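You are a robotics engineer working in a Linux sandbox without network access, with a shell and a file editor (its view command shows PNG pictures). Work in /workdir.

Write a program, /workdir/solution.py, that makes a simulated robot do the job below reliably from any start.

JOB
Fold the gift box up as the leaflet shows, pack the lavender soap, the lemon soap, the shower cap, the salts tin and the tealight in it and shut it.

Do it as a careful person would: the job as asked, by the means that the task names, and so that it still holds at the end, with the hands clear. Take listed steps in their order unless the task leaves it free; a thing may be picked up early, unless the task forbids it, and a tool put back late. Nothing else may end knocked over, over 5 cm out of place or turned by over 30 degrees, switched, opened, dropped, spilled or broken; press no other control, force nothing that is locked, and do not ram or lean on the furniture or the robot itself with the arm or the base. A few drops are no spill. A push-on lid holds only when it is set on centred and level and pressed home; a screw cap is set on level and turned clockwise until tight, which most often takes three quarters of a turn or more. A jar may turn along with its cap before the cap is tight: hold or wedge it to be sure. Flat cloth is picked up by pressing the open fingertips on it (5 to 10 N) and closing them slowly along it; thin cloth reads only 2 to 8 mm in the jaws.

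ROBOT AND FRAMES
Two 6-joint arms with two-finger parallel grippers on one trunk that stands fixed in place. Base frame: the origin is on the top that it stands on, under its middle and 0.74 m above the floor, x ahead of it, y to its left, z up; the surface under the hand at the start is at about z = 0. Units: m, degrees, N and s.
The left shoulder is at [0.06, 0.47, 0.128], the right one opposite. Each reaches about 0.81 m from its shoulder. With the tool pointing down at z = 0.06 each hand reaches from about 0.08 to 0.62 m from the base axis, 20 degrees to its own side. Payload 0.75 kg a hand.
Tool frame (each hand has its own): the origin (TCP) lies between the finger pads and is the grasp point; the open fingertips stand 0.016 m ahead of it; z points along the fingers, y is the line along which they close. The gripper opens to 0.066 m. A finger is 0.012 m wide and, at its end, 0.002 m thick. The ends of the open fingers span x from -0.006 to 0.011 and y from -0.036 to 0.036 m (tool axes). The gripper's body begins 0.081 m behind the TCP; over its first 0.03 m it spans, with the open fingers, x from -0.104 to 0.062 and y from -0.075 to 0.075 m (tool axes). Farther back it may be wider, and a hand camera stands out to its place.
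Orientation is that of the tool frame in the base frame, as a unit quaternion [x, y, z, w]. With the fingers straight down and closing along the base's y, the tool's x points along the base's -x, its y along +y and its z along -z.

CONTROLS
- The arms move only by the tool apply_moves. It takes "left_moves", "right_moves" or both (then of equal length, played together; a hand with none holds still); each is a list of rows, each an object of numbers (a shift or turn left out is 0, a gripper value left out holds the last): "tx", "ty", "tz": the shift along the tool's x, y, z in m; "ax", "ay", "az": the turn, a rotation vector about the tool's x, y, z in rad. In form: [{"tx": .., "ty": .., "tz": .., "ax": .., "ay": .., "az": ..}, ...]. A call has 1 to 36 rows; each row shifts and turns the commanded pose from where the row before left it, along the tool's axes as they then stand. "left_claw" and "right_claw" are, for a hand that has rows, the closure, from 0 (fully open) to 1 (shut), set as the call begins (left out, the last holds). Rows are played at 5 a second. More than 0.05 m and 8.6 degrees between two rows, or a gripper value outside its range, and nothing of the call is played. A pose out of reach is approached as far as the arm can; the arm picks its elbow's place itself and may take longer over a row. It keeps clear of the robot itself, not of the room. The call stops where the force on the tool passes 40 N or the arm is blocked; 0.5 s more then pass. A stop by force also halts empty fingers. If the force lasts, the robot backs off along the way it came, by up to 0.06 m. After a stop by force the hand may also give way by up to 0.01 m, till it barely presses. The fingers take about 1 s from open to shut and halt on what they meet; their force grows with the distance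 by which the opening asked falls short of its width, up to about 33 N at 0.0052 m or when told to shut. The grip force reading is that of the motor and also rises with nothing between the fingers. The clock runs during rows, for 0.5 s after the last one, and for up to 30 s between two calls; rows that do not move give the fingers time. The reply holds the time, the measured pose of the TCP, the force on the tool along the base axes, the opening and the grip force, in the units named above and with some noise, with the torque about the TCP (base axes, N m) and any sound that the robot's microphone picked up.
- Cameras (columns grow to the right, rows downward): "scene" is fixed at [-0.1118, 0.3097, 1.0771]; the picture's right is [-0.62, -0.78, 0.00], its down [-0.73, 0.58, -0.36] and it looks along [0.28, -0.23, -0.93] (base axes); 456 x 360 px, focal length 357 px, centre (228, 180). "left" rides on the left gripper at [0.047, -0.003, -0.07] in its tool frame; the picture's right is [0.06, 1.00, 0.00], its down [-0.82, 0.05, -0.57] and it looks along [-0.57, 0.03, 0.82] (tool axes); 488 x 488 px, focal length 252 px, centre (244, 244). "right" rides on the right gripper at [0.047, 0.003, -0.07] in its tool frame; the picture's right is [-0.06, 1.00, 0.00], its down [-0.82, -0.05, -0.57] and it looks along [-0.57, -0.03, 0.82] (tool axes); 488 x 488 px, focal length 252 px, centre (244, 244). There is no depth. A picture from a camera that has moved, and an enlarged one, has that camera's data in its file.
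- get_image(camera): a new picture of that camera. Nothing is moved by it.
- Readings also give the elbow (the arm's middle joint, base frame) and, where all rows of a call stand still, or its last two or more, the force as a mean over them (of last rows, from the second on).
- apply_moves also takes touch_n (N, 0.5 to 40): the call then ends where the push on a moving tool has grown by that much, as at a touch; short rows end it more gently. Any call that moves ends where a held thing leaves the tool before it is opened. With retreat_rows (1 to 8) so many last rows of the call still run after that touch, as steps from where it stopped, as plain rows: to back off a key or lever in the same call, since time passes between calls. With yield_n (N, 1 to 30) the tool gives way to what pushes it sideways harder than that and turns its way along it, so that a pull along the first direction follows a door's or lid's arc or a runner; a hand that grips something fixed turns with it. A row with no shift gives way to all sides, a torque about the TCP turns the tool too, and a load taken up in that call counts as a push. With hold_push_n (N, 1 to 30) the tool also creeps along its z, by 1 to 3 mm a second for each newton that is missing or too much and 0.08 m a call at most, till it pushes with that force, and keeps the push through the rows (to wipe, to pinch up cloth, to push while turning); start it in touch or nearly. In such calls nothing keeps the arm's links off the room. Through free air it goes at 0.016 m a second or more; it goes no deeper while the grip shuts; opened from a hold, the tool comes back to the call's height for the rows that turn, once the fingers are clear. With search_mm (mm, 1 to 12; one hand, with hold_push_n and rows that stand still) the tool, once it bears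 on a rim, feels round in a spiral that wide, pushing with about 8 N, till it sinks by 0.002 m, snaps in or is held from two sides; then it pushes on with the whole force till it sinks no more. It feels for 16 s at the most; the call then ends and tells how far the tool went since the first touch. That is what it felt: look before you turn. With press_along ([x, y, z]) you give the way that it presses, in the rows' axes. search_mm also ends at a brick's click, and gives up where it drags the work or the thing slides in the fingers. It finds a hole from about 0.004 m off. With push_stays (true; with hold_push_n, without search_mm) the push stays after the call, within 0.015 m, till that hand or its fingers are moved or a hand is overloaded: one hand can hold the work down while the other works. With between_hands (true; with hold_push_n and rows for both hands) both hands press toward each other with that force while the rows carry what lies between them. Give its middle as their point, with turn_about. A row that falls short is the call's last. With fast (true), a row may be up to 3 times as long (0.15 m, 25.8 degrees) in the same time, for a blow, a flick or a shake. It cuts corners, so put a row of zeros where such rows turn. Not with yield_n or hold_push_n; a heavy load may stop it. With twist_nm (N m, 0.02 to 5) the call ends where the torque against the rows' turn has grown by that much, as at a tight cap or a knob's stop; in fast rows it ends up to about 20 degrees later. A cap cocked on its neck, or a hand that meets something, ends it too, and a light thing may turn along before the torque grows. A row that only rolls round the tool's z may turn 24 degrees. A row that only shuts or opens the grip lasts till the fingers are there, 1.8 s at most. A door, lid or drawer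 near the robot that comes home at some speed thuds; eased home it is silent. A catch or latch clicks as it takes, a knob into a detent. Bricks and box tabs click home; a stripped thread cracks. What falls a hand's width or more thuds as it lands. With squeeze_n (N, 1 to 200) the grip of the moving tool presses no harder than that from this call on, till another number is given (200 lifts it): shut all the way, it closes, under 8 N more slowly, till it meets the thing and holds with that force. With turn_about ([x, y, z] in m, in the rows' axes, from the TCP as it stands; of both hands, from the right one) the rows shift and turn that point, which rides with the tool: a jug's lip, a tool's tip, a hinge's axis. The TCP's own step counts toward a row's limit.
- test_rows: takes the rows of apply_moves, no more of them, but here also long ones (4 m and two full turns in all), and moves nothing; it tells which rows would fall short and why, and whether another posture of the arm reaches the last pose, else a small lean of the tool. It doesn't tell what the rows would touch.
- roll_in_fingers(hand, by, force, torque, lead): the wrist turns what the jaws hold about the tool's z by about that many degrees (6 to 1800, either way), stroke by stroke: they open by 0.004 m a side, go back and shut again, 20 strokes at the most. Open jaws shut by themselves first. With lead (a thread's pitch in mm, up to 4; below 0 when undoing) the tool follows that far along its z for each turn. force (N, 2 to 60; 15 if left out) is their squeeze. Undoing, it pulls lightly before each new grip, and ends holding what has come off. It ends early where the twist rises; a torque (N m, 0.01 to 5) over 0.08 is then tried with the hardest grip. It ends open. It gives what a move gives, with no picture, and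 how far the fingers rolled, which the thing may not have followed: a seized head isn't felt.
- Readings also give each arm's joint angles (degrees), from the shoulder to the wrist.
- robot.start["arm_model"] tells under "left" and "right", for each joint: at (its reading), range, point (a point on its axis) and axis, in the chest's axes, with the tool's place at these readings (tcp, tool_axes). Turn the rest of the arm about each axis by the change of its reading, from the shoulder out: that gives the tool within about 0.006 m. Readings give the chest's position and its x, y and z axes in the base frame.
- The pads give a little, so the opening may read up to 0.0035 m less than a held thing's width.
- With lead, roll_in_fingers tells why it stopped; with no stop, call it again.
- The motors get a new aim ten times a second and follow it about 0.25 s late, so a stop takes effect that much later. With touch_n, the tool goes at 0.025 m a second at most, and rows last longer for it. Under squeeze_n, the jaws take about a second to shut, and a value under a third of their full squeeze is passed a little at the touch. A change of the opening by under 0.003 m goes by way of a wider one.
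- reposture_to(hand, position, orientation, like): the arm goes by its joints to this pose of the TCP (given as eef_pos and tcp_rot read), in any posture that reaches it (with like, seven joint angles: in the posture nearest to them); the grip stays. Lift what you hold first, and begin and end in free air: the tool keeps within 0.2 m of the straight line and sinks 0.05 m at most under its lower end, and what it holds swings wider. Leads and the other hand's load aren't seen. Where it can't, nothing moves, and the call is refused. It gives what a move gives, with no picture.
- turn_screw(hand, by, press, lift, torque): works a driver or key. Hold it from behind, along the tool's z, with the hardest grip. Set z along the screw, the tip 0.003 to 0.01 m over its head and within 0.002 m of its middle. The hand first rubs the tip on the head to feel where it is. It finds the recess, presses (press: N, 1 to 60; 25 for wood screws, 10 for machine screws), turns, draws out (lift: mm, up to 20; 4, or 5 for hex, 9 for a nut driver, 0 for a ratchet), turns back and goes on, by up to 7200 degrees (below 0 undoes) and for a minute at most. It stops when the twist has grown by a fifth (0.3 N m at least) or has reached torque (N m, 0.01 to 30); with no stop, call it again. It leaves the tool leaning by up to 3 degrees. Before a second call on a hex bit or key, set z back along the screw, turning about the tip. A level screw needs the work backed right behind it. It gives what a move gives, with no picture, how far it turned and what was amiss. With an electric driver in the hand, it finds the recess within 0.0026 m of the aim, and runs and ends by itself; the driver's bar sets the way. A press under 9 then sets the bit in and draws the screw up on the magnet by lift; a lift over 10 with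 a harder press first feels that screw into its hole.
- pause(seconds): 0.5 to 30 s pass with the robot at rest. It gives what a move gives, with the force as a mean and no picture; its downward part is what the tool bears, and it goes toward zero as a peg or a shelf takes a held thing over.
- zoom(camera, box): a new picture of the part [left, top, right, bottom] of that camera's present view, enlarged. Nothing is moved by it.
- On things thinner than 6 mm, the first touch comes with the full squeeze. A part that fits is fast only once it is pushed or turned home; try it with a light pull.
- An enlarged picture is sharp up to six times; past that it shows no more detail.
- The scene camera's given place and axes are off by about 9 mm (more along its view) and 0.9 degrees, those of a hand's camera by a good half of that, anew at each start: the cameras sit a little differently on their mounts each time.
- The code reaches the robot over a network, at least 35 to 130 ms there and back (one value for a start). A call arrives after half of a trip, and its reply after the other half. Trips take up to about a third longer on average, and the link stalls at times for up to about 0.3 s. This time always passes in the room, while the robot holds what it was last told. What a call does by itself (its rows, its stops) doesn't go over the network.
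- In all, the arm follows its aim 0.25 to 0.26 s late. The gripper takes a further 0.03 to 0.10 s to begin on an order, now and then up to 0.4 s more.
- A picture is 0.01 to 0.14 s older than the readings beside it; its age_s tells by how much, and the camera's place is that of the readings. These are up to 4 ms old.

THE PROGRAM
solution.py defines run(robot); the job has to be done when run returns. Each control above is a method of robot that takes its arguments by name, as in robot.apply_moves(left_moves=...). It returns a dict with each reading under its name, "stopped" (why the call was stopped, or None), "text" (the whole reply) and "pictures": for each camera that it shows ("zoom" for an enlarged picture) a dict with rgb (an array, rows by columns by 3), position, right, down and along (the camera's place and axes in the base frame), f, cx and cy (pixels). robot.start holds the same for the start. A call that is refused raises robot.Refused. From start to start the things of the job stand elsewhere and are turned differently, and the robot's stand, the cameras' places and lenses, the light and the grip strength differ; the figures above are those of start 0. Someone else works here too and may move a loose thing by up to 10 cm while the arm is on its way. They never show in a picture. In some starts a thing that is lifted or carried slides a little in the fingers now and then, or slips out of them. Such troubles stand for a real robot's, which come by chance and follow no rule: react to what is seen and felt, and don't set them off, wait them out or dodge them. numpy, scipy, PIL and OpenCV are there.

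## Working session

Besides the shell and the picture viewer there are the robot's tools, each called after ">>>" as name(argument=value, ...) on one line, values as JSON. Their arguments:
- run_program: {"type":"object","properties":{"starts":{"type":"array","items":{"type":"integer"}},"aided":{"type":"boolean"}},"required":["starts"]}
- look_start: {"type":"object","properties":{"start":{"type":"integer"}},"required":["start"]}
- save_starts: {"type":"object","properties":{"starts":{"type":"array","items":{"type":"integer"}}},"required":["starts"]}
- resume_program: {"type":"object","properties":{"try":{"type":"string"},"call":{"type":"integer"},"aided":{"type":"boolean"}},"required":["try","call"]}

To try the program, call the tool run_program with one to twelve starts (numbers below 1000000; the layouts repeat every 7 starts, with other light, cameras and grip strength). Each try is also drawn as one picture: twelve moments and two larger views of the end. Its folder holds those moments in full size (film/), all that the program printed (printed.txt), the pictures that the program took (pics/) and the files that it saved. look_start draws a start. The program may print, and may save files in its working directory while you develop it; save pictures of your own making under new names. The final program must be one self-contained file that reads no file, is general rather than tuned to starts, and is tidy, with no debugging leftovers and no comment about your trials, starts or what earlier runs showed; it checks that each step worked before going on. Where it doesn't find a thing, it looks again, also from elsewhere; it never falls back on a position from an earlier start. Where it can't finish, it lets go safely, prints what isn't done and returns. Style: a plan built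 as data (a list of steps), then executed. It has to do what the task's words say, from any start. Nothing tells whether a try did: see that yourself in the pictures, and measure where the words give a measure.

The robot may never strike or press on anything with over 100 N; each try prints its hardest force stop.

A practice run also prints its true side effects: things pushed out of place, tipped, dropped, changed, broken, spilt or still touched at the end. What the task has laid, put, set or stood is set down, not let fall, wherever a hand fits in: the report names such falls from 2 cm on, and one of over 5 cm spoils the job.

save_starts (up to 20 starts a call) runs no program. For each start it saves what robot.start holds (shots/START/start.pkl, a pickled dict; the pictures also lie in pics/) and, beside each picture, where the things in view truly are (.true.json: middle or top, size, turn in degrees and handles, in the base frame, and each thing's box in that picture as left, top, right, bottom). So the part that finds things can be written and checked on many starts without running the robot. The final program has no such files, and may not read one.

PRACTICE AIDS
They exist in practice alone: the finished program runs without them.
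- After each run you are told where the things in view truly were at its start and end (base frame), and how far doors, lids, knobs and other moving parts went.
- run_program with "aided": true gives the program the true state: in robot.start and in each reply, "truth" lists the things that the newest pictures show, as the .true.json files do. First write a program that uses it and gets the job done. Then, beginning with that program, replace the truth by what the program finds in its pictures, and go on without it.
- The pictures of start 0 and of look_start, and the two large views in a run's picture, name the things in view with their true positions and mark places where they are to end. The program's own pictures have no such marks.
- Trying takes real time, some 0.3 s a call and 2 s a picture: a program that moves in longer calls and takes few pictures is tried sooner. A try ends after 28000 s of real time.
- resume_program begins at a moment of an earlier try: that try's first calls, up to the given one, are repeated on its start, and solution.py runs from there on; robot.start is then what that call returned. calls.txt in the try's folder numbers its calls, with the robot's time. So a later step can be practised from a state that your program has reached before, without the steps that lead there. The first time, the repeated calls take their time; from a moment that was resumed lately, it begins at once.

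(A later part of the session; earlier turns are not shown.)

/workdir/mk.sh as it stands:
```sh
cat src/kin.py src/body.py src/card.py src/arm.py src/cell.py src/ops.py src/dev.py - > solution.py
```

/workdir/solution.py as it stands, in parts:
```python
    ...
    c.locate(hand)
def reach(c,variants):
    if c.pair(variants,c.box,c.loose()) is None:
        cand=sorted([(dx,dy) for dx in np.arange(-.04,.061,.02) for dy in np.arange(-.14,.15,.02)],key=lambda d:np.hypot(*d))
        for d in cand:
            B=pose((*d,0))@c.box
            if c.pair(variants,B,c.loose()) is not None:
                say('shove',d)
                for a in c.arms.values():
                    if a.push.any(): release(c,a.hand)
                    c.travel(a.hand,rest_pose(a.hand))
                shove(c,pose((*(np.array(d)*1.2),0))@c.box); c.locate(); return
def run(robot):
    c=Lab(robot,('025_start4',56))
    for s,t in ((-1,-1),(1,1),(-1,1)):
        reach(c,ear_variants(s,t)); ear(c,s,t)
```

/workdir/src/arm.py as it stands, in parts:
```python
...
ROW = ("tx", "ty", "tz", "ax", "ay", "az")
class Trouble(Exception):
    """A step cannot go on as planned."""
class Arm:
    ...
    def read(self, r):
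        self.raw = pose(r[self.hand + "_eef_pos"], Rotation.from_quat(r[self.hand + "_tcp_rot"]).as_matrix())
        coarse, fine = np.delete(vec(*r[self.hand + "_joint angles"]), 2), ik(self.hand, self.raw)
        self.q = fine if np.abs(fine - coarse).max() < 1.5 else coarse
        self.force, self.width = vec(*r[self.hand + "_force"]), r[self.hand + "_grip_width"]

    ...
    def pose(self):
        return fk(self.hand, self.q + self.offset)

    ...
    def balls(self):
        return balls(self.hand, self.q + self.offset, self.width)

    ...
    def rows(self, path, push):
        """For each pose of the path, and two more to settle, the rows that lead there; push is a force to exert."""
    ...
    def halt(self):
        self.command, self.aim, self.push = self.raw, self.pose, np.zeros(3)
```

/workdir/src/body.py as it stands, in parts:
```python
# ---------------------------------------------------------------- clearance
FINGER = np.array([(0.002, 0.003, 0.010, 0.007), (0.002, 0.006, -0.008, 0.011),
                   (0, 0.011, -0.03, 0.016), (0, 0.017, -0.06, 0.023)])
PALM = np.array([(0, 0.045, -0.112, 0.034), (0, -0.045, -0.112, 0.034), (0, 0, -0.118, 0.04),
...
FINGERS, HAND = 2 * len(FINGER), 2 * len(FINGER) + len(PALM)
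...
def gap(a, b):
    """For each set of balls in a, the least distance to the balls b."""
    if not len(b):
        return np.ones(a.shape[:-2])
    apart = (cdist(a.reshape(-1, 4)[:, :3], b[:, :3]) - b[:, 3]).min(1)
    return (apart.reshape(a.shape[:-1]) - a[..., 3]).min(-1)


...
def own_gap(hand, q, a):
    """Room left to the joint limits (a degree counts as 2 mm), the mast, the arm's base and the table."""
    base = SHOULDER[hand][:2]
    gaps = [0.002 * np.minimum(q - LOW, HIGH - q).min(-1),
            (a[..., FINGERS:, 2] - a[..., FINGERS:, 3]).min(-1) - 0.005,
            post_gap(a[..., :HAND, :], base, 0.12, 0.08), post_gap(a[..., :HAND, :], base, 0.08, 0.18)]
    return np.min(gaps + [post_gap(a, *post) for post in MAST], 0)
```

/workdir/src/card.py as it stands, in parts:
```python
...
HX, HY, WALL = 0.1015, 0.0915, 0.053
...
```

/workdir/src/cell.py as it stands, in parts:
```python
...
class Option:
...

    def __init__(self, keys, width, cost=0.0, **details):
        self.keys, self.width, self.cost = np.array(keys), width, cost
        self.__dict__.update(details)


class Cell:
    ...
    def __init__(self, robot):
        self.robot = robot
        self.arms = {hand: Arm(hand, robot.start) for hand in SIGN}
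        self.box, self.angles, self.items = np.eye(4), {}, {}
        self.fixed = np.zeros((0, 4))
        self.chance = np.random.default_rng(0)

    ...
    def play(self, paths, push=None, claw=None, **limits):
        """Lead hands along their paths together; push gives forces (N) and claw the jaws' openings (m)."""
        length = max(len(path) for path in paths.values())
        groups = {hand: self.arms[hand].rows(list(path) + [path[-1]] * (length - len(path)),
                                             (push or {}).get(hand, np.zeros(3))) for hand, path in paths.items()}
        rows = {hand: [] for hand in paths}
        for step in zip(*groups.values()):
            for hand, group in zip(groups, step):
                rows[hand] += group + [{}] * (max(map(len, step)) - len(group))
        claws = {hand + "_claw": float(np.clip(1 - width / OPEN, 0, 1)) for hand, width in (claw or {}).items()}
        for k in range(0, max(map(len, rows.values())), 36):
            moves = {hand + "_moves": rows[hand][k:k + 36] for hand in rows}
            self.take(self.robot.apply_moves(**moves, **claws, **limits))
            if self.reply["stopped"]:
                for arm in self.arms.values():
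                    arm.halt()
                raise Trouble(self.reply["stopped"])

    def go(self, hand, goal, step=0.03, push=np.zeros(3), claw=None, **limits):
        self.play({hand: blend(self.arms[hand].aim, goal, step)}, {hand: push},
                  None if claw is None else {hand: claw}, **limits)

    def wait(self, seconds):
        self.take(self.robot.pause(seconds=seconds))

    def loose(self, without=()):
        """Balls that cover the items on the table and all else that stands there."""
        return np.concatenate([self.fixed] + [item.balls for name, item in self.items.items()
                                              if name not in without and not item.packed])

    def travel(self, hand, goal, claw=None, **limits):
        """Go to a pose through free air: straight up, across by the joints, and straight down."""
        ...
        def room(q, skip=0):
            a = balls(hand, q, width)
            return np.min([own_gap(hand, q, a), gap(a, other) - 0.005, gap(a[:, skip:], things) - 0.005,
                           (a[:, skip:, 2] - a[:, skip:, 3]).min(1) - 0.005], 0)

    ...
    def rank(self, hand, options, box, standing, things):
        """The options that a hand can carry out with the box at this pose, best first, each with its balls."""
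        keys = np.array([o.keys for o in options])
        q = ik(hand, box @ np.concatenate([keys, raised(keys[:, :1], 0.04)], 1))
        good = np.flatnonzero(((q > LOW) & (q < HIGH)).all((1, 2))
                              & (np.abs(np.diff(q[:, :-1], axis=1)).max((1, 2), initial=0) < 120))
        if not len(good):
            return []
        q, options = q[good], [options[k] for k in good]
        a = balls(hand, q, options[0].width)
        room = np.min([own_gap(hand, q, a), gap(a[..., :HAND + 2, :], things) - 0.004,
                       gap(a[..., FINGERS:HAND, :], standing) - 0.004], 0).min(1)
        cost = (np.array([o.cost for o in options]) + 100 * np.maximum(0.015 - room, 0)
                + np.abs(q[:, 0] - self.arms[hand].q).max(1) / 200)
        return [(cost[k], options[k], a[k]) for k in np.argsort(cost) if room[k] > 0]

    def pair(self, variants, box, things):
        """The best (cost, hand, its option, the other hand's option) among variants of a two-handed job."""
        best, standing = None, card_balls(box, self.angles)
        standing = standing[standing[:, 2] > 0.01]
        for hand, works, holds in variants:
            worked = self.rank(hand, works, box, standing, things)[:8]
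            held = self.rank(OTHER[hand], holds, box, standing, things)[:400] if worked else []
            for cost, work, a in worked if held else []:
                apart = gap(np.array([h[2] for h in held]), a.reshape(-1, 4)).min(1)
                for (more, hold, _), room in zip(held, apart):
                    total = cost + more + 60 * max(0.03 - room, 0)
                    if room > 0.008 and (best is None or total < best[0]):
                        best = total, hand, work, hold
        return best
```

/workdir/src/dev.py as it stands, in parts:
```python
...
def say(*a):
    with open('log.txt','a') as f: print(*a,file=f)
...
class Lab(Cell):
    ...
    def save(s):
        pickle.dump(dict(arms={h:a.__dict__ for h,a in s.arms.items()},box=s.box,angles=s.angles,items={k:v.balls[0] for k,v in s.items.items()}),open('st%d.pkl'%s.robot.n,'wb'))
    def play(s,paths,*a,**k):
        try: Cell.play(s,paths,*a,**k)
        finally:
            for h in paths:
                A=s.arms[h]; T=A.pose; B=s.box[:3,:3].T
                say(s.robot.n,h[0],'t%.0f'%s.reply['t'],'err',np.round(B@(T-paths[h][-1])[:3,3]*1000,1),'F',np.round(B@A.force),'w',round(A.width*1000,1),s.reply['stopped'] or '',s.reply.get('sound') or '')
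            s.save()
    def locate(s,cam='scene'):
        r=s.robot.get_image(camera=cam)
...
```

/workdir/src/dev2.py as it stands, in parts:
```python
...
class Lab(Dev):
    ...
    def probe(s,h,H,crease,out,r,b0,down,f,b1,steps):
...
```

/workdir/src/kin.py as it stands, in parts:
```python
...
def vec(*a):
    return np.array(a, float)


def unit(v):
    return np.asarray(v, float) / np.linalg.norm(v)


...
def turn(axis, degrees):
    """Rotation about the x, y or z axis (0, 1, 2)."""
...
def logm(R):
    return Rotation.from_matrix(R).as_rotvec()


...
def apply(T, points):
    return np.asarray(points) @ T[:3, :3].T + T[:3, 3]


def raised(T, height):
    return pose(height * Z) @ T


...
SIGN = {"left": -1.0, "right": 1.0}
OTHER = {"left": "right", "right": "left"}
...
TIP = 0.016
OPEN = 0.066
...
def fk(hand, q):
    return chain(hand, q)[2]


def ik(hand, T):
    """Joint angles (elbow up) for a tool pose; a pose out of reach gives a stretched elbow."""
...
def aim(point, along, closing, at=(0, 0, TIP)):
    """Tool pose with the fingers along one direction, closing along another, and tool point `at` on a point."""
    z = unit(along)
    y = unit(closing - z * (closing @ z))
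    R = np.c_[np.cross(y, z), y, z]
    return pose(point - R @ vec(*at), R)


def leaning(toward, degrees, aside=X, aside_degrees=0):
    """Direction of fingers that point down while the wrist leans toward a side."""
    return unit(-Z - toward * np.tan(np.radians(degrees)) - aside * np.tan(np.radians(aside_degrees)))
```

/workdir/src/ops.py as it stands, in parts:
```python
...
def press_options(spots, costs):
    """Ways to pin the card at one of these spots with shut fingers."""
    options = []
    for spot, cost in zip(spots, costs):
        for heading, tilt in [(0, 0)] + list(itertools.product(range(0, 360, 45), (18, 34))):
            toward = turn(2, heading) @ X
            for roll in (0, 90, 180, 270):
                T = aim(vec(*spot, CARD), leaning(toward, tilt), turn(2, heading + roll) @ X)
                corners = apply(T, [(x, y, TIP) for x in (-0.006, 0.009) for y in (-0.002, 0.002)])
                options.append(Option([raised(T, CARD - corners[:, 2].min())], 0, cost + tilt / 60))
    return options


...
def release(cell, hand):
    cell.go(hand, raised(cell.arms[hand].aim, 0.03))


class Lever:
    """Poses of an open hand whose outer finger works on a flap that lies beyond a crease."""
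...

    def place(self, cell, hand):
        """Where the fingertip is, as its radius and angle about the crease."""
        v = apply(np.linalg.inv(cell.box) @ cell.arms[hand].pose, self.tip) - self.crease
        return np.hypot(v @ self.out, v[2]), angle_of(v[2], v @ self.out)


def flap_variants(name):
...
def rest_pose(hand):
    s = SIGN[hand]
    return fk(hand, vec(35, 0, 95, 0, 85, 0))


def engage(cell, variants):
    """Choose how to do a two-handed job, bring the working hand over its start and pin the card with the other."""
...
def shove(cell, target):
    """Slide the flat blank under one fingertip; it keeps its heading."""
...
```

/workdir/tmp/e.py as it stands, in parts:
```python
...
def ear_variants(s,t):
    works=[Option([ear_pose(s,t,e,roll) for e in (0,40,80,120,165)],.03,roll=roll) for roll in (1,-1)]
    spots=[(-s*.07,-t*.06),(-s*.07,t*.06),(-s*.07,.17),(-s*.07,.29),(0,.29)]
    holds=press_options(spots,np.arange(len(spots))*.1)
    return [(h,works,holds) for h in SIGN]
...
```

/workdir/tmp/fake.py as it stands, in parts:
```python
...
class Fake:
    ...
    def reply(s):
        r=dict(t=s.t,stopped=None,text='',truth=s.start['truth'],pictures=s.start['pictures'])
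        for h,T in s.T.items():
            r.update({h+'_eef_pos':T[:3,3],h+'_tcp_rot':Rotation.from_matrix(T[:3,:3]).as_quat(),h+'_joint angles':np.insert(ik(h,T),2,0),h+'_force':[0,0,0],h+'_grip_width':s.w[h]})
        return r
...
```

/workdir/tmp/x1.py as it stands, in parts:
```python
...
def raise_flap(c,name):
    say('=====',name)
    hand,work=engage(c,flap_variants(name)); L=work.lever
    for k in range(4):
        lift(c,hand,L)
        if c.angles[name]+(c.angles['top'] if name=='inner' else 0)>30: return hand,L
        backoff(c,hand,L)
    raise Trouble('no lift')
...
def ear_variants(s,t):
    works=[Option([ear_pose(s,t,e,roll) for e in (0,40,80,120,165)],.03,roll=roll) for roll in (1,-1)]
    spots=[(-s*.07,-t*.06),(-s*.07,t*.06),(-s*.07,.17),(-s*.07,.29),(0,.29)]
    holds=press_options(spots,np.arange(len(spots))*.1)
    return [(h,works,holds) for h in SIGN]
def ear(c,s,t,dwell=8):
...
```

View /workdir/runs/026_start4/film.png

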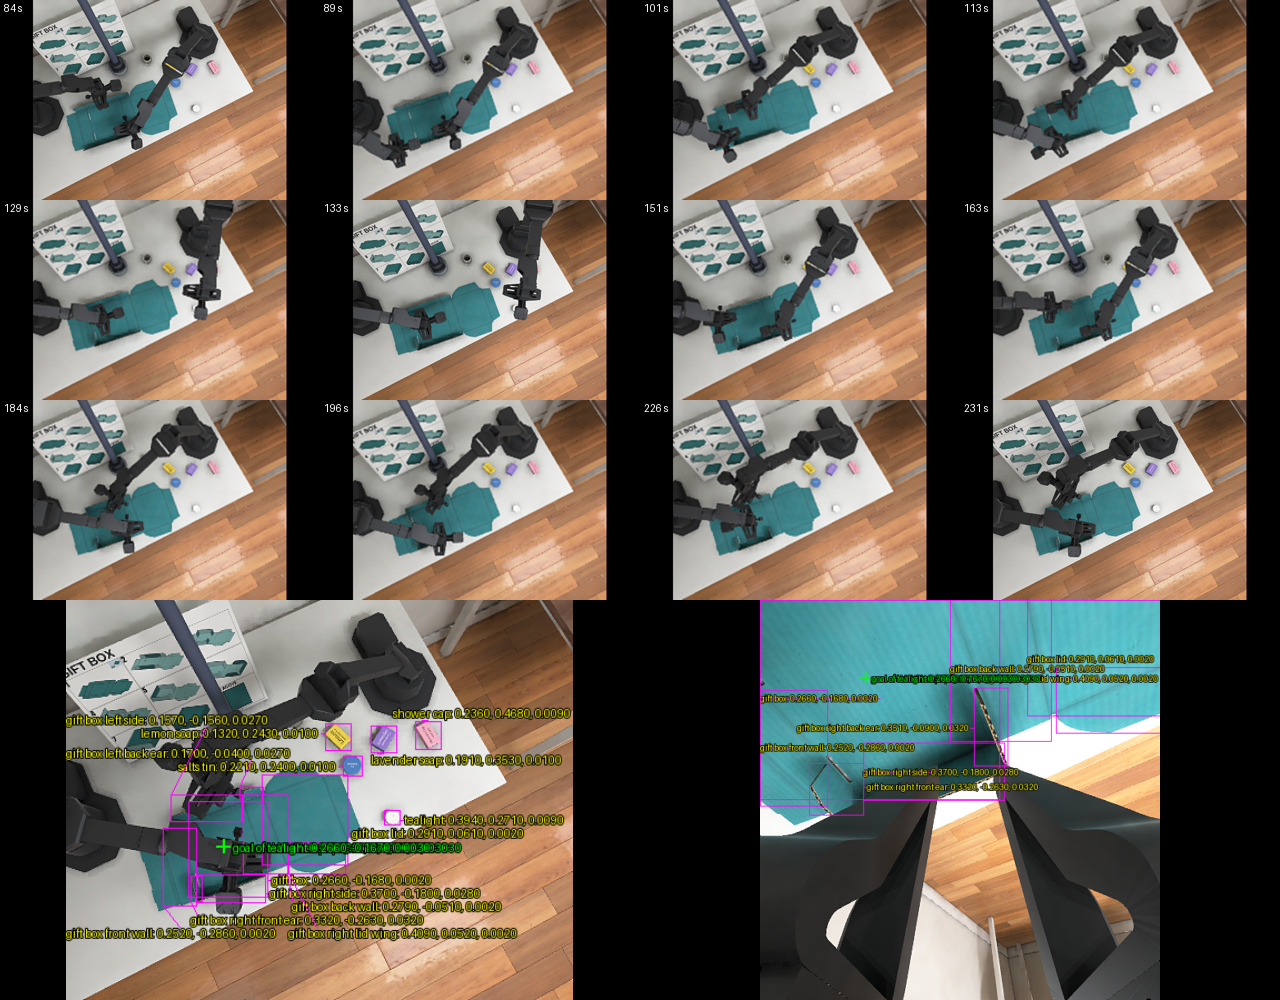

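```bash
cd /workdir; python3 - <<'EOF'
s=open('src/dev.py').read()
s=s.replace("""            s.save()
    def locate""","""                if np.linalg.norm((T-paths[h][-1])[:3,3])>.02: say('TEXT',s.reply['text'][:600].replace(chr(10),' | '),np.round(A.q),np.round(ik(h,np.array(paths[h]))))
            s.save()
    def locate""")
open('src/dev.py','w').write(s)
EOF
cat tmp/x1.py - > tmp/e.py <<'EOF'
def run(robot):
    c=Lab(robot,('026_start4',91))
    engage(c,ear_variants(-1,1))
EOF
sh mk.sh < tmp/e.py
```

```text
(no output)
```

>>> resume_program(try="026_start4", call=91, aided=true)

```text
start 4: the program crashed; ended at 211 s after 4 calls; force stops 1, the hardest at 40 N; side effects: none; picture: runs/027_start4/film.png
truly, at the start (base frame, m): gift box middle [0.229, -0.203, 0.002], turned -8.0 degrees; lavender soap middle [0.191, 0.353, 0.01], turned 120.0 degrees; gift box inside top [0.229, -0.201, 0.003], turned -8.0 degrees; lemon soap middle [0.132, 0.243, 0.01], turned -162.0 degrees; shower cap middle [0.236, 0.468, 0.009], turned -178.0 degrees; salts tin middle [0.221, 0.24, 0.01], turned 62.0 degrees; tealight middle [0.394, 0.271, 0.009], turned 116.0 degrees; gift box right front ear middle [0.339, -0.337, 0.002], turned to -0.0 degrees (shut 90.0, open 0.0); gift box inner wall middle [0.204, -0.379, 0.002], turned to -0.0 degrees (shut 90.0, open 0.0); gift box wall top middle [0.208, -0.35, 0.002], turned to -0.0 degrees (shut 90.0, open 0.0); gift box front wall middle [0.212, -0.32, 0.002], turned to -0.0 degrees (shut 90.0, open 0.0); gift box right side middle [0.355, -0.221, 0.002], turned to 0.0 degrees (shut 90.0, open 0.0); gift box left front ear middle [0.085, -0.301, 0.002], turned to -0.0 degrees (shut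 90.0, open 0.0); gift box right back ear middle [0.372, -0.105, 0.002], turned to 0.0 degrees (shut 90.0, open 0.0)
truly, at the end (base frame, m): gift box middle [0.264, -0.168, 0.002], turned -7.0 degrees; lavender soap middle [0.191, 0.353, 0.01], turned 120.0 degrees; gift box inside top [0.265, -0.167, 0.003], turned -7.0 degrees; lemon soap middle [0.132, 0.243, 0.01], turned -162.0 degrees; shower cap middle [0.236, 0.468, 0.009], turned -178.0 degrees; salts tin middle [0.221, 0.24, 0.01], turned 62.0 degrees; tealight middle [0.394, 0.271, 0.009], turned 116.0 degrees; gift box back wall middle [0.278, -0.051, 0.002], turned to 0.0 degrees (shut 90.0, open 0.0); gift box right back ear middle [0.35, -0.09, 0.032], turned to 91.9 degrees (shut 90.0, open 0.0); gift box lid middle [0.291, 0.062, 0.002], turned to -0.0 degrees (shut 90.0, open 0.0); gift box right side middle [0.369, -0.18, 0.028], turned to 82.2 degrees (shut 90.0, open 0.0); gift box left lid wing middle [0.175, 0.079, 0.002], turned to 0.1 degrees (shut 90.0, open 0.0); gift box right lid wing middle [0.409, 0.051, 0.002], turned to 0.4 degrees (shut 90.0, open 0.0); gift box left side middle [0.156, -0.156, 0.027], turned to 74.6 degrees (shut 90.0, open 0.0); gift box right front ear middle [0.33, -0.263, 0.032], turned to 93.4 degrees (shut 90.0, open 0.0); gift box lid flap middle [0.304, 0.169, 0.002], turned to 0.0 degrees (shut 90.0, open 0.0)
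truly, parts that move: gift box right front ear turns from 90 (shut) to 0 (open) degrees: -0 at the start, -0 to 93.5 on the way, 93.4 at the end; gift box inner wall turns from 90 (shut) to 0 (open) degrees: -0 at the start, -0 to -0 on the way, -0 at the end; gift box wall top turns from 90 (shut) to 0 (open) degrees: -0 at the start, -0 to -0 on the way, -0 at the end; gift box front wall turns from 90 (shut) to 0 (open) degrees: -0 at the start, -0 to 0.4 on the way, 0.4 at the end; gift box right side turns from 90 (shut) to 0 (open) degrees: 0 at the start, 0 to 88.6 on the way, 82.2 at the end; gift box left front ear turns from 90 (shut) to 0 (open) degrees: -0 at the start, -0.8 to 163.8 on the way, 91.4 at the end; gift box right back ear turns from 90 (shut) to 0 (open) degrees: 0 at the start, -2.5 to 164.6 on the way, 91.9 at the end; gift box left side turns from 90 (shut) to 0 (open) degrees: 81.2 at the start, 74.6 to 88.6 on the way, 74.6 at the end
Traceback (most recent call last):
  File "solution.py", line 697, in run
    engage(c,ear_variants(-1,1))
    ~~~~~~^^^^^^^^^^^^^^^^^^^^^^
  File "solution.py", line 578, in engage
    cell.go(holder, cell.box @ hold.keys[0], step=0.008, push=-14 * Z)
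    ~~~~~~~^^^^^^^^^^^^^^^^^^^^^^^^^^^^^^^^^^^^^^^^^^^^^^^^^^^^^^^^^^^
  File "solution.py", line 399, in go
    self.play({hand: blend(self.arms[hand].aim, goal, step)}, {hand: push},
    ~~~~~~~~~^^^^^^^^^^^^^^^^^^^^^^^^^^^^^^^^^^^^^^^^^^^^^^^^^^^^^^^^^^^^^^
  File "solution.py", line 626, in play
    try: Cell.play(s,paths,*a,**k)
         ~~~~~~~~~^^^^^^^^^^^^^^^^
  File "solution.py", line 396, in play
    raise Trouble(self.reply["stopped"])
<run_path>.Trouble: stopped in row 6 (right hand): the force on the tool passed its limit at 40 N (the readings are from after the stop); the commanded pose is now the measured one
```

```bash
cd /workdir; cat $(ls -dt runs/*/ | head -1)/log.txt | head -40
```

```text
engage right 0.78 [-0.1041  0.1365  0.053 ] [0.07  0.29  0.019] [ 0.  0. -1.]
92 l t203 err [ 0.4  0.8 -4.2] F [ 0. -1. -2.] w 0.1  
93 l t205 err [-141.4 -221.   201. ] F [-1.  2.  0.] w 0.1  
TEXT t: 205.3 | left_eef_pos: [0.2072, -0.0913, 0.2316] | left_tcp_rot: [0.941, 0.305, 0.055, 0.135] | left_force: [-1.0, 2.4, 0.1] | left_ft_torque: [-0.04, -0.04, 0.02] | left_grip_width: 0.0001 | left_gripper_force: 14.6 | left_joint angles: [78.0, 48.1, 0.0, 14.3, -8.0, 102.7, -68.9] | left_elbow: [0.1149, 0.2136, 0.2837] | left hand out of reach, approached as far as the arm can: row 6 (row 6: the arm would meet the other arm; short by 0.015 m and 2.0 degrees) | right_eef_pos: [0.3336, -0.0879, 0.0957] | right_tcp_rot: [0.028, 1.0, 0.005, 0.006] | right_force: [0.1, 0.9, -1.2] | right_ft_torque: [0.05, -0.02, -0.01] | ri [ 78.  47.  16.  -8. 102. -69.] [[ 79.  39.  63.  -9.  62. -61.]
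 [ 79.  38.  58.  -8.  68. -62.]
 [ 79.  37.  51.  -8.  76. -63.]
 [ 79.  39.  41.  -8.  84. -64.]
 [ 79.  45.  21.  -8.  98. -66.]
 [ 75.  43.  24.  -7.  99. -63.]
 [ 70.  40.  28.  -6. 100. -60.]
 [ 66.  37.  32.  -5. 101. -58.]
 [ 62.  34.  36.  -3. 103. -55.]
 [ 58.  32.  40.  -2. 104. -52.]
 [ 54.  29.  44.  -1. 105. -50.]
 [ 49.  26.  48.   0. 106. -47.]
 [ 49.  25.  54.  -0. 101. -47.]
 [ 49.  23.  64.  -0.  93. -47.]
 [ 49.  24.  71.  -0.  85. -47.]
 [ 49.  25.  77.   0.  78. -47.]
 [ 49.  27.  81.  -0.  72. -47.]
 [ 49.  30.  85.  -0.  65. -47.]]
94 r t209 err [132.9 -52.9 104.8] F [1. 0. 1.] w 29.8  
TEXT t: 208.9 | left_eef_pos: [0.2075, -0.0912, 0.2321] | left_tcp_rot: [0.941, 0.306, 0.054, 0.135] | left_force: [-0.2, 1.7, 0.2] | left_ft_torque: [-0.05, 0.0, -0.01] | left_grip_width: 0.0001 | left_gripper_force: 14.8 | left_joint angles: [77.9, 48.4, 0.0, 13.6, -8.0, 103.0, -68.9] | left_elbow: [0.1144, 0.2091, 0.2853] | right_eef_pos: [0.3033, -0.0897, 0.1774] | right_tcp_rot: [-0.032, 0.998, -0.035, -0.031] | right_force: [1.1, 0.3, 1.4] | right_ft_torque: [0.03, -0.06, -0.03] | right_grip_width: 0.0298 | right_gripper_force: 0.1 | right_joint angles: [57.1, 22.5, 0.0, 68.6, 0.7, 94.2, 53.3] | right_elbow: [0.1524, -0.327 [57. 22. 69.  1. 94. 53.] [[54. 23. 77. -0. 81. 59.]
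 [54. 22. 70.  0. 88. 59.]
 [54. 22. 62. -0. 96. 59.]
 [56. 22. 67.  1. 95. 56.]
 [58. 22. 72.  2. 95. 53.]
 [60. 23. 78.  2. 94. 50.]
 [63. 23. 83.  3. 94. 47.]
 [65. 23. 88.  4. 93. 44.]
 [67. 23. 93.  5. 93. 41.]
 [69. 23. 98.  6. 93. 38.]
 [70. 23. 97.  5. 90. 33.]
 [70. 24. 95.  4. 88. 28.]
 [71. 24. 94.  4. 85. 22.]
 [72. 24. 92.  3. 83. 17.]
 [72. 24. 91.  2. 80. 12.]
 [73. 24. 90.  2. 77.  7.]
 [74. 24. 88.  1. 75.  2.]
 [74. 24. 87.  1. 72. -3.]
```

```bash
cd /workdir
cat > tmp/e.py <<'EOF'
def run(robot):
    c=Lab(robot,('021_start4',6)); rng=np.random.default_rng(1); data=[]
    for a in c.arms.values(): a.offset*=0; a.aim=a.pose
    def rnd(hand,p):
        return aim(p,leaning(turn(2,rng.uniform(0,360))@X,rng.uniform(0,35)),turn(2,rng.uniform(0,360))@X)
    for k in range(8):
        still='left' if k%2 else 'right'; mov=OTHER[still]
        c.travel(mov,raised(rest_pose(mov),.05))
        while True:
            T=rnd(still,vec(rng.uniform(.22,.36),-SIGN[still]*rng.uniform(0,.15),rng.uniform(.1,.2))); q=ik(still,T)
            if own_gap(still,q,balls(still,q,.066))>.02: break
        c.travel(still,T,claw=.066*(k//2%2)); c.go(mov,c.arms[mov].aim,claw=.066*(k//4))
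        S=c.arms[still]; M=c.arms[mov]; n=0
        while n<40:
            tgt=S.balls[rng.integers(HAND+4),:3]; T=rnd(mov,tgt); T=pose(tgt-apply(T,vec(0,0,-rng.uniform(0,.22))))@T
            d=unit(rng.normal(size=3)+(0,-SIGN[mov],0)); path=np.array([pose(d*s)@T for s in np.linspace(.3,0,33)])
            q=ik(mov,path); a=balls(mov,q,.066); g=gap(a,S.balls); last=np.argmax(g<-.01)
            if g[0]<.09 or last==0 or own_gap(mov,q,a)[:last+1].min()<.01 or abs(q[0]-M.q).max()>150: continue
            way=list(fk(mov,M.q+(q[0]-M.q)*np.array([1/3,2/3])[:,None]))+list(path[:last+1]); rows=[]; P=M.command
            for W in way:
                st=np.linalg.inv(P)@W; rows.append(dict(zip(ROW,map(float,np.r_[st[:3,3],logm(st[:3,:3])])))); P=W
            n+=1
            try: r=robot.test_rows(**{mov+'_moves':rows})
            except robot.Refused as e: say('ref',e); continue
            data.append((mov,S.q.copy(),S.width,M.width,np.array(way),r['text']))
    pickle.dump(data,open('probe.pkl','wb'))
    for d in data[:4]: say(d[-1])
EOF
sh mk.sh < tmp/e.py
```

```text
(no output)
```

>>> resume_program(try="021_start4", call=6)

```text
start 4: the program ran to its end; ended at 119 s after 344 calls; force stops 0; side effects: none; picture: runs/028_start4/film.png
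truly, at the start (base frame, m): gift box middle [0.229, -0.203, 0.002], turned -8.0 degrees; lavender soap middle [0.191, 0.353, 0.01], turned 120.0 degrees; gift box inside top [0.229, -0.201, 0.003], turned -8.0 degrees; lemon soap middle [0.132, 0.243, 0.01], turned -162.0 degrees; shower cap middle [0.236, 0.468, 0.009], turned -178.0 degrees; salts tin middle [0.221, 0.24, 0.01], turned 62.0 degrees; tealight middle [0.394, 0.271, 0.009], turned 116.0 degrees; gift box right front ear middle [0.339, -0.337, 0.002], turned to -0.0 degrees (shut 90.0, open 0.0); gift box inner wall middle [0.204, -0.379, 0.002], turned to -0.0 degrees (shut 90.0, open 0.0); gift box wall top middle [0.208, -0.35, 0.002], turned to -0.0 degrees (shut 90.0, open 0.0); gift box front wall middle [0.212, -0.32, 0.002], turned to -0.0 degrees (shut 90.0, open 0.0); gift box right side middle [0.355, -0.221, 0.002], turned to 0.0 degrees (shut 90.0, open 0.0); gift box left front ear middle [0.085, -0.301, 0.002], turned to -0.0 degrees (shut 90.0, open 0.0); gift box right back ear middle [0.372, -0.105, 0.002], turned to 0.0 degrees (shut 90.0, open 0.0)
truly, at the end (base frame, m): gift box middle [0.245, -0.175, 0.002], turned -8.0 degrees; lavender soap middle [0.191, 0.353, 0.01], turned 120.0 degrees; gift box inside top [0.245, -0.173, 0.003], turned -8.0 degrees; lemon soap middle [0.132, 0.243, 0.01], turned -162.0 degrees; shower cap middle [0.236, 0.468, 0.009], turned -178.0 degrees; salts tin middle [0.221, 0.24, 0.01], turned 62.0 degrees; tealight middle [0.394, 0.271, 0.009], turned 116.0 degrees; gift box lid flap middle [0.29, 0.162, 0.002], turned to 0.0 degrees (shut 90.0, open 0.0); gift box lid middle [0.275, 0.054, 0.002], turned to 0.0 degrees (shut 90.0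, open 0.0); gift box right lid wing middle [0.393, 0.042, 0.002], turned to 0.0 degrees (shut 90.0, open 0.0); gift box left lid wing middle [0.159, 0.073, 0.002], turned to 0.0 degrees (shut 90.0, open 0.0); gift box back wall middle [0.261, -0.058, 0.002], turned to -0.0 degrees (shut 90.0, open 0.0); gift box right front ear middle [0.356, -0.308, 0.002], turned to 0.0 degrees (shut 90.0, open 0.0); gift box right back ear middle [0.387, -0.075, 0.002], turned to 0.1 degrees (shut 90.0, open 0.0); gift box right side middle [0.372, -0.192, 0.002], turned to 0.1 degrees (shut 90.0, open 0.0); gift box left back ear middle [0.134, -0.042, 0.002], turned to 0.1 degrees (shut 90.0, open 0.0)
truly, parts that move: gift box right front ear turns from 90 (shut) to 0 (open) degrees: -0 at the start, -0 to -0 on the way, 0 at the end; gift box inner wall turns from 90 (shut) to 0 (open) degrees: -0 at the start, -0 to -0 on the way, -0 at the end; gift box wall top turns from 90 (shut) to 0 (open) degrees: -0 at the start, -0 to -0 on the way, -0 at the end; gift box front wall turns from 90 (shut) to 0 (open) degrees: -0 at the start, -0 to -0 on the way, 0 at the end; gift box right side turns from 90 (shut) to 0 (open) degrees: 0 at the start, 0 to 0.1 on the way, 0.1 at the end; gift box left front ear turns from 90 (shut) to 0 (open) degrees: -0 at the start, -0 to -0 on the way, 0 at the end; gift box right back ear turns from 90 (shut) to 0 (open) degrees: 0 at the start, 0 to 0.1 on the way, 0.1 at the end; gift box back wall turns from 90 (shut) to 0 (open) degrees: -0 at the start, -0 to -0 on the way, -0 at the end
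```

```bash
cd /workdir; cat $(ls -dt runs/*/ | head -1)/log.txt | tail -5 | cut -c1-700
```

```text
30 r t113 err [0.7 0.5 0. ] F [-1.  0. -1.] w 66.3  
every row is in reach
every row is in reach
left hand would fall short: row 27, 28 (row 27: the arm would meet the other arm; short by 0.006 m and 0.0 degrees; another posture of the arm reaches the last pose)
every row is in reach
```

```bash
cd /workdir; cat > tmp/guard.py <<'EOF'
import pickle,re
for f in ('kin','body'): exec(open(f'src/{f}.py').read())
D=pickle.load(open('runs/028_start4/probe.pkl','rb')); hit=[]; free=[]
for mov,sq,sw,mw,way,text in D:
    m=re.search(r'row (\d+): ([^;]*); short by ([\d.]+)',text); q=ik(mov,way)
    if not m: free.append((mov,q[-1],mw,sq,sw)); continue
    k=int(m[1])-1
    if 'other arm' not in m[2] or k<3: print(m[0]); continue
    u=min(1,float(m[3])/.0094); hit.append((mov,q[k]*(1-u)+q[k-1]*u,mw,sq,sw))
print(len(hit),len(free))
def G(L): return np.array([gap(balls(m,q,w),balls(OTHER[m],sq,sw)) for m,q,w,sq,sw in L])
if __name__=='__main__':
    g=G(hit); print(np.round(np.percentile(g,[0,10,25,50,75,90,97,100]),3))
    for (m,q,w,sq,sw),x in sorted(zip(hit,g),key=lambda t:-t[1])[:25]:
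        a,b=balls(m,q,w),balls(OTHER[m],sq,sw); d=cdist(a[:,:3],b[:,:3])-a[:,3:]-b[:,3]; print(round(x,3),np.unravel_index(d.argmin(),d.shape)[0],d.argmin()%len(b),end=' | ')
EOF
python3 tmp/guard.py
```

```text
54 266
[-0.014 -0.012 -0.009 -0.007 -0.005 -0.002  0.001  0.006]
0.006 12 11 | 0.003 8 11 | -0.0 11 13 | -0.002 9 9 | -0.002 14 7 | -0.002 13 9 | -0.003 11 11 | -0.003 14 2 | -0.003 14 11 | -0.004 8 14 | -0.004 13 5 | -0.004 8 11 | -0.004 13 12 | -0.004 14 12 | -0.005 14 11 | -0.005 11 13 | -0.005 13 11 | -0.005 10 11 | -0.005 11 11 | -0.005 11 12 | -0.006 9 11 | -0.006 8 6 | -0.006 13 8 | -0.006 13 0 | -0.006 8 12 | 
```

```bash
cd /workdir; python3 - <<'EOF'
import re
s=open('src/body.py').read()
s=s.replace("""FINGER = np.array([(0.002, 0.003, 0.010, 0.007), (0.002, 0.006, -0.008, 0.011),
                   (0, 0.011, -0.03, 0.016), (0, 0.017, -0.06, 0.023)])""","""FINGER = np.array([(0.002, 0.002, 0.011, 0.006), (0, 0.006, -0.004, 0.010), (-0.003, 0.011, -0.026, 0.016),
                   (-0.016, 0.016, -0.055, 0.016), (0.016, 0.016, -0.058, 0.016)])""")
open('src/body.py','w').write(s)
s=open('src/cell.py').read()
s=s.replace("gap(a, other) - 0.005,","gap(a, other) - 0.02,")
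s=s.replace("""            if self.reply["stopped"]:
""","""            if "out of reach" in self.reply["text"]:
                for hand in paths:
                    self.arms[hand].halt()
                raise Trouble("a pose was out of reach")
            if self.reply["stopped"]:
""")
s=s.replace("gap(a[..., FINGERS:HAND, :], standing) - 0.004], 0)","gap(a[..., FINGERS * options[0].handles:HAND, :], standing) - 0.004], 0)")
s=s.replace("""    def __init__(self, keys, width, cost=0.0, **details):
        self.keys, self.width, self.cost = np.array(keys), width, cost""","""    def __init__(self, keys, width, cost=0.0, handles=True, **details):
        self.keys, self.width, self.cost, self.handles = np.array(keys), width, cost, handles""")
s=s.replace("room > 0.008 and","room > 0.014 and")
open('src/cell.py','w').write(s)
s=open('src/ops.py').read()
s=s.replace("0, cost + tilt / 60))","0, cost + tilt / 60, False))")
s=s.replace("""    def place(self""","""    def hand_at(self, out, height, tilt, width=OPEN):
        return aim(self.crease + out * self.out + height * Z, leaning(self.out, tilt), self.roll * self.out,
                   (0.002, self.roll * width / 2, TIP))

    def place(self""")
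open('src/ops.py','w').write(s)
s=open('tmp/x1.py').read()
s=s.replace("spots=[(-s*.07,-t*.06),(-s*.07,t*.06),(-s*.07,.17),(-s*.07,.29),(0,.29)]","spots=[(-s*.07,-t*.06),(-s*.07,t*.06),(-s*.07,0),(0,-t*.07),(-s*.04,-t*.03)]")
s+='''
def reach(c,variants):
    if c.pair(variants,c.box,c.loose()) is None:
        cand=sorted([(dx,dy) for dx in np.arange(-.04,.061,.02) for dy in np.arange(-.14,.15,.02)],key=lambda d:np.hypot(*d))
        for d in cand:
            B=pose((*d,0))@c.box
            if c.pair(variants,B,c.loose()) is not None:
                say('shove',d)
                for a in c.arms.values():
                    if a.push.any(): release(c,a.hand)
                    c.travel(a.hand,rest_pose(a.hand))
                shove(c,pose((*(np.array(d)*1.2),0))@c.box); c.locate(); return
def front_up(c):
    hand,L=raise_flap(c,'inner'); B=c.box; H=c.arms[OTHER[hand]]
    F=Lever((L.crease[0],-HY),L.out,0,L.roll)
    c.play({hand:[B@F.hand_at(u,z,8) for u,z in ((.088,.045),(.075,.055),(.062,.062),(.05,.065))],H.hand:[H.aim]},{H.hand:-14*Z})
    c.locate(hand)
    c.play({hand:[B@F.hand_at(u,z,8) for u,z in ((.04,.06),(.03,.055),(.022,.05),(.015,.045),(.008,.043),(.0015,.042))]},{hand:-3*(B[:3,:3]@L.out)})
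    c.locate(hand); c.wait(5); c.locate(hand)
    c.play({hand:[B@F.hand_at(u,z,8) for u,z in ((.02,.04),(.05,.04),(.08,.045),(.11,.05))]})
    c.locate(hand)
    return hand,F
'''
open('tmp/x1.py','w').write(s)
EOF
cat tmp/x1.py - > tmp/e.py <<'EOF'
def run(robot):
    c=Lab(robot,('026_start4',91))
    reach(c,ear_variants(-1,1)); ear(c,-1,1)
    reach(c,flap_variants('inner')); front_up(c)
EOF
sh mk.sh < tmp/e.py; python3 tmp/fake.py 2>&1 | tail -2; grep -v "^[0-9]" /tmp/fake/log.txt
```

```text
    raise Trouble('no lift')
Trouble: no lift
shove (np.float64(0.0), np.float64(0.020000000000000018))
TEXT  [ -5.  -5.  62.  -6. 121.  -8.] [[ 79.  40.  65.  -9.  59. -60.]]
TEXT  [ 124.   -2.   11.  -26.  159. -154.] [[ 79.  39.  63.  -9.  62. -61.]
 [ 76.  37.  65.  -8.  63. -57.]
 [ 73.  34.  67.  -8.  65. -53.]
 [ 71.  32.  69.  -7.  66. -49.]
 [ 68.  29.  71.  -7.  68. -45.]
 [ 65.  27.  73.  -6.  69. -42.]
 [ 62.  24.  75.  -6.  71. -38.]
 [ 60.  22.  77.  -5.  72. -34.]
 [ 57.  20.  79.  -4.  73. -30.]
 [ 54.  17.  81.  -4.  75. -26.]
 [ 51.  15.  83.  -3.  76. -23.]
 [ 49.  12.  85.  -3.  78. -19.]
 [ 46.  10.  87.  -2.  79. -15.]
 [ 43.   7.  89.  -2.  81. -11.]
 [ 40.   5.  91.  -1.  82.  -8.]
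 [ 38.   2.  93.  -1.  84.  -4.]
 [ 35.   0.  95.  -0.  85.  -0.]]
TEXT  [-24.  12.  58.  -1. 110. -65.] [[52. 22. 83.  0. 75. 53.]
 [50. 19. 85.  0. 76. 46.]
 [48. 16. 86.  0. 78. 40.]
 [46. 14. 88.  0. 79. 33.]
 [43. 11. 89. -0. 80. 26.]
 [41.  8. 91. -0. 81. 20.]
 [39.  5. 92. -0. 83. 13.]
 [37.  3. 94. -0. 84.  7.]
 [35.  0. 95. -0. 85. -0.]]
  * 99 scene [ 0.267 -0.147] -6.3 None {}
===== ear -1 1
engage left 2.94 [-0.1041  0.1365  0.053 ] [-0.     -0.0789  0.0174] [ 0.      0.5592 -0.829 ]
TEXT  [ 75.  27.  71.   1.  81. 158.] [[ 37.   1.  94.   0.  84.   7.]
 [ 39.   3.  94.   0.  84.  14.]
 [ 40.   4.  93.  -0.  83.  21.]
 [ 42.   5.  92.   0.  83.  28.]
 [ 44.   6.  91.   0.  82.  35.]
 [ 46.   8.  91.   0.  82.  42.]
 [ 47.   9.  90.   0.  81.  49.]
 [ 49.  10.  89.  -0.  81.  56.]
 [ 51.  11.  88.   0.  80.  62.]
 [ 53.  13.  88.   0.  80.  69.]
 [ 55.  14.  87.   0.  79.  76.]
 [ 56.  15.  86.  -0.  79.  83.]
 [ 58.  16.  85.   0.  78.  90.]
 [ 60.  18.  85.  -0.  78.  97.]
 [ 62.  19.  84.  -0.  77. 104.]
 [ 63.  20.  83.  -0.  77. 111.]
 [ 65.  21.  83.   0.  76. 118.]
 [ 67.  23.  82.  -0.  76. 125.]
 [ 69.  24.  81.   0.  75. 132.]
 [ 71.  25.  80.  -0.  74. 139.]
 [ 72.  26.  80.  -0.  74. 146.]
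 [ 74.  28.  79.   0.  73. 153.]
 [ 76.  29.  78.  -0.  73. 160.]]
  * 107 left [ 0.267 -0.147] -6.3 None {}
  * 109 left [ 0.267 -0.147] -6.3 None {}
  * 113 left [ 0.267 -0.147] -6.3 None {}
===== inner
engage right 0.71 [-0.02   -0.183   0.0188] [-0.022   0.0049  0.0188] [-0.     -0.309  -0.9511]
TEXT  [70. 60. 42.  7. 69. 59.] [[71. 56. 39.  8. 68. 62.]
 [71. 56. 40.  8. 67. 62.]]
TEXT  [71. 58. 41.  8. 68. 60.] [[71. 56. 40.  8. 67. 62.]]
  * 121 right [ 0.267 -0.147] -6.3 None {}
TEXT  [70. 59. 41.  7. 69. 60.] [[71. 56. 40.  8. 67. 62.]]
TEXT  [71. 58. 41.  8. 68. 60.] [[71. 56. 40.  8. 67. 62.]]
  * 126 right [ 0.267 -0.147] -6.3 None {}
TEXT  [70. 59. 41.  7. 69. 60.] [[71. 56. 40.  8. 67. 62.]]
TEXT  [71. 58. 41.  8. 68. 60.] [[71. 56. 40.  8. 67. 62.]]
  * 131 right [ 0.267 -0.147] -6.3 None {}
TEXT  [70. 59. 41.  7. 69. 60.] [[71. 56. 40.  8. 67. 62.]]
TEXT  [71. 58. 41.  8. 68. 60.] [[71. 56. 40.  8. 67. 62.]]
  * 136 right [ 0.267 -0.147] -6.3 None {}
TEXT  [70. 59. 41.  7. 69. 60.] [[71. 56. 40.  8. 67. 62.]]
```

>>> resume_program(try="026_start4", call=91, aided=true)

```text
start 4: the program crashed; ended at 273 s after 32 calls; force stops 1, the hardest at 50 N; side effects: welcome is still touched; picture: runs/029_start4/film.png
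truly, at the start (base frame, m): gift box middle [0.229, -0.203, 0.002], turned -8.0 degrees; lavender soap middle [0.191, 0.353, 0.01], turned 120.0 degrees; gift box inside top [0.229, -0.201, 0.003], turned -8.0 degrees; lemon soap middle [0.132, 0.243, 0.01], turned -162.0 degrees; shower cap middle [0.236, 0.468, 0.009], turned -178.0 degrees; salts tin middle [0.221, 0.24, 0.01], turned 62.0 degrees; tealight middle [0.394, 0.271, 0.009], turned 116.0 degrees; gift box right front ear middle [0.339, -0.337, 0.002], turned to -0.0 degrees (shut 90.0, open 0.0); gift box inner wall middle [0.204, -0.379, 0.002], turned to -0.0 degrees (shut 90.0, open 0.0); gift box wall top middle [0.208, -0.35, 0.002], turned to -0.0 degrees (shut 90.0, open 0.0); gift box front wall middle [0.212, -0.32, 0.002], turned to -0.0 degrees (shut 90.0, open 0.0); gift box right side middle [0.355, -0.221, 0.002], turned to 0.0 degrees (shut 90.0, open 0.0); gift box left front ear middle [0.085, -0.301, 0.002], turned to -0.0 degrees (shut 90.0, open 0.0); gift box right back ear middle [0.372, -0.105, 0.002], turned to 0.0 degrees (shut 90.0, open 0.0)
truly, at the end (base frame, m): gift box middle [0.269, -0.146, 0.002], turned -7.0 degrees; lavender soap middle [0.191, 0.353, 0.01], turned 120.0 degrees; gift box inside top [0.27, -0.145, 0.003], turned -7.0 degrees; lemon soap middle [0.132, 0.243, 0.01], turned -162.0 degrees; shower cap middle [0.236, 0.468, 0.009], turned -178.0 degrees; salts tin middle [0.219, 0.247, 0.01], turned 66.0 degrees; tealight middle [0.394, 0.271, 0.009], turned 116.0 degrees; gift box left front ear middle [0.183, -0.224, 0.032], turned to 91.4 degrees (shut 90.0, open 0.0); gift box front wall middle [0.255, -0.264, 0.002], turned to 0.4 degrees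 (shut 90.0, open 0.0); gift box left side middle [0.165, -0.134, 0.028], turned to 81.6 degrees (shut 90.0, open 0.0); gift box left back ear middle [0.204, -0.051, 0.032], turned to 91.7 degrees (shut 90.0, open 0.0); gift box wall top middle [0.252, -0.293, 0.002], turned to -1.5 degrees (shut 90.0, open 0.0); gift box right front ear middle [0.335, -0.241, 0.032], turned to 93.4 degrees (shut 90.0, open 0.0); gift box back wall middle [0.284, -0.029, 0.002], turned to 0.0 degrees (shut 90.0, open 0.0); gift box inner wall middle [0.248, -0.322, 0.009], turned to 16.7 degrees (shut 90.0, open 0.0); gift box right back ear middle [0.356, -0.069, 0.032], turned to 91.9 degrees (shut 90.0, open 0.0)
truly, parts that move: gift box right front ear turns from 90 (shut) to 0 (open) degrees: -0 at the start, -0 to 93.4 on the way, 93.4 at the end; gift box inner wall turns from 90 (shut) to 0 (open) degrees: -0 at the start, -0 to 21.6 on the way, 16.7 at the end; gift box wall top turns from 90 (shut) to 0 (open) degrees: -0 at the start, -1.6 to 14.6 on the way, -1.5 at the end; gift box front wall turns from 90 (shut) to 0 (open) degrees: -0 at the start, -0.1 to 0.4 on the way, 0.4 at the end; gift box right side turns from 90 (shut) to 0 (open) degrees: 0 at the start, 0 to 82.2 on the way, 82 at the end; gift box left front ear turns from 90 (shut) to 0 (open) degrees: -0 at the start, -0 to 91.4 on the way, 91.4 at the end; gift box right back ear turns from 90 (shut) to 0 (open) degrees: 0 at the start, 0 to 91.9 on the way, 91.9 at the end; gift box left back ear turns from 90 (shut) to 0 (open) degrees: -0.7 at the start, -1.5 to 161.3 on the way, 91.7 at the end
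Traceback (most recent call last):
  File "solution.py", line 728, in run
    reach(c,flap_variants('inner')); front_up(c)
                                     ~~~~~~~~^^^
  File "solution.py", line 720, in front_up
    c.play({hand:[B@F.hand_at(u,z,8) for u,z in ((.04,.06),(.03,.055),(.022,.05),(.015,.045),(.008,.043),(.0015,.042))]},{hand:-3*(B[:3,:3]@L.out)})
    ~~~~~~^^^^^^^^^^^^^^^^^^^^^^^^^^^^^^^^^^^^^^^^^^^^^^^^^^^^^^^^^^^^^^^^^^^^^^^^^^^^^^^^^^^^^^^^^^^^^^^^^^^^^^^^^^^^^^^^^^^^^^^^^^^^^^^^^^^^^^^^^^
  File "solution.py", line 634, in play
    try: Cell.play(s,paths,*a,**k)
         ~~~~~~~~~^^^^^^^^^^^^^^^^
  File "solution.py", line 400, in play
    raise Trouble(self.reply["stopped"])
<run_path>.Trouble: stopped in row 6 (right hand): the force on the tool passed its limit at 50 N (the readings are from after the stop) (hand on the other arm); the commanded pose is now the measured one
```

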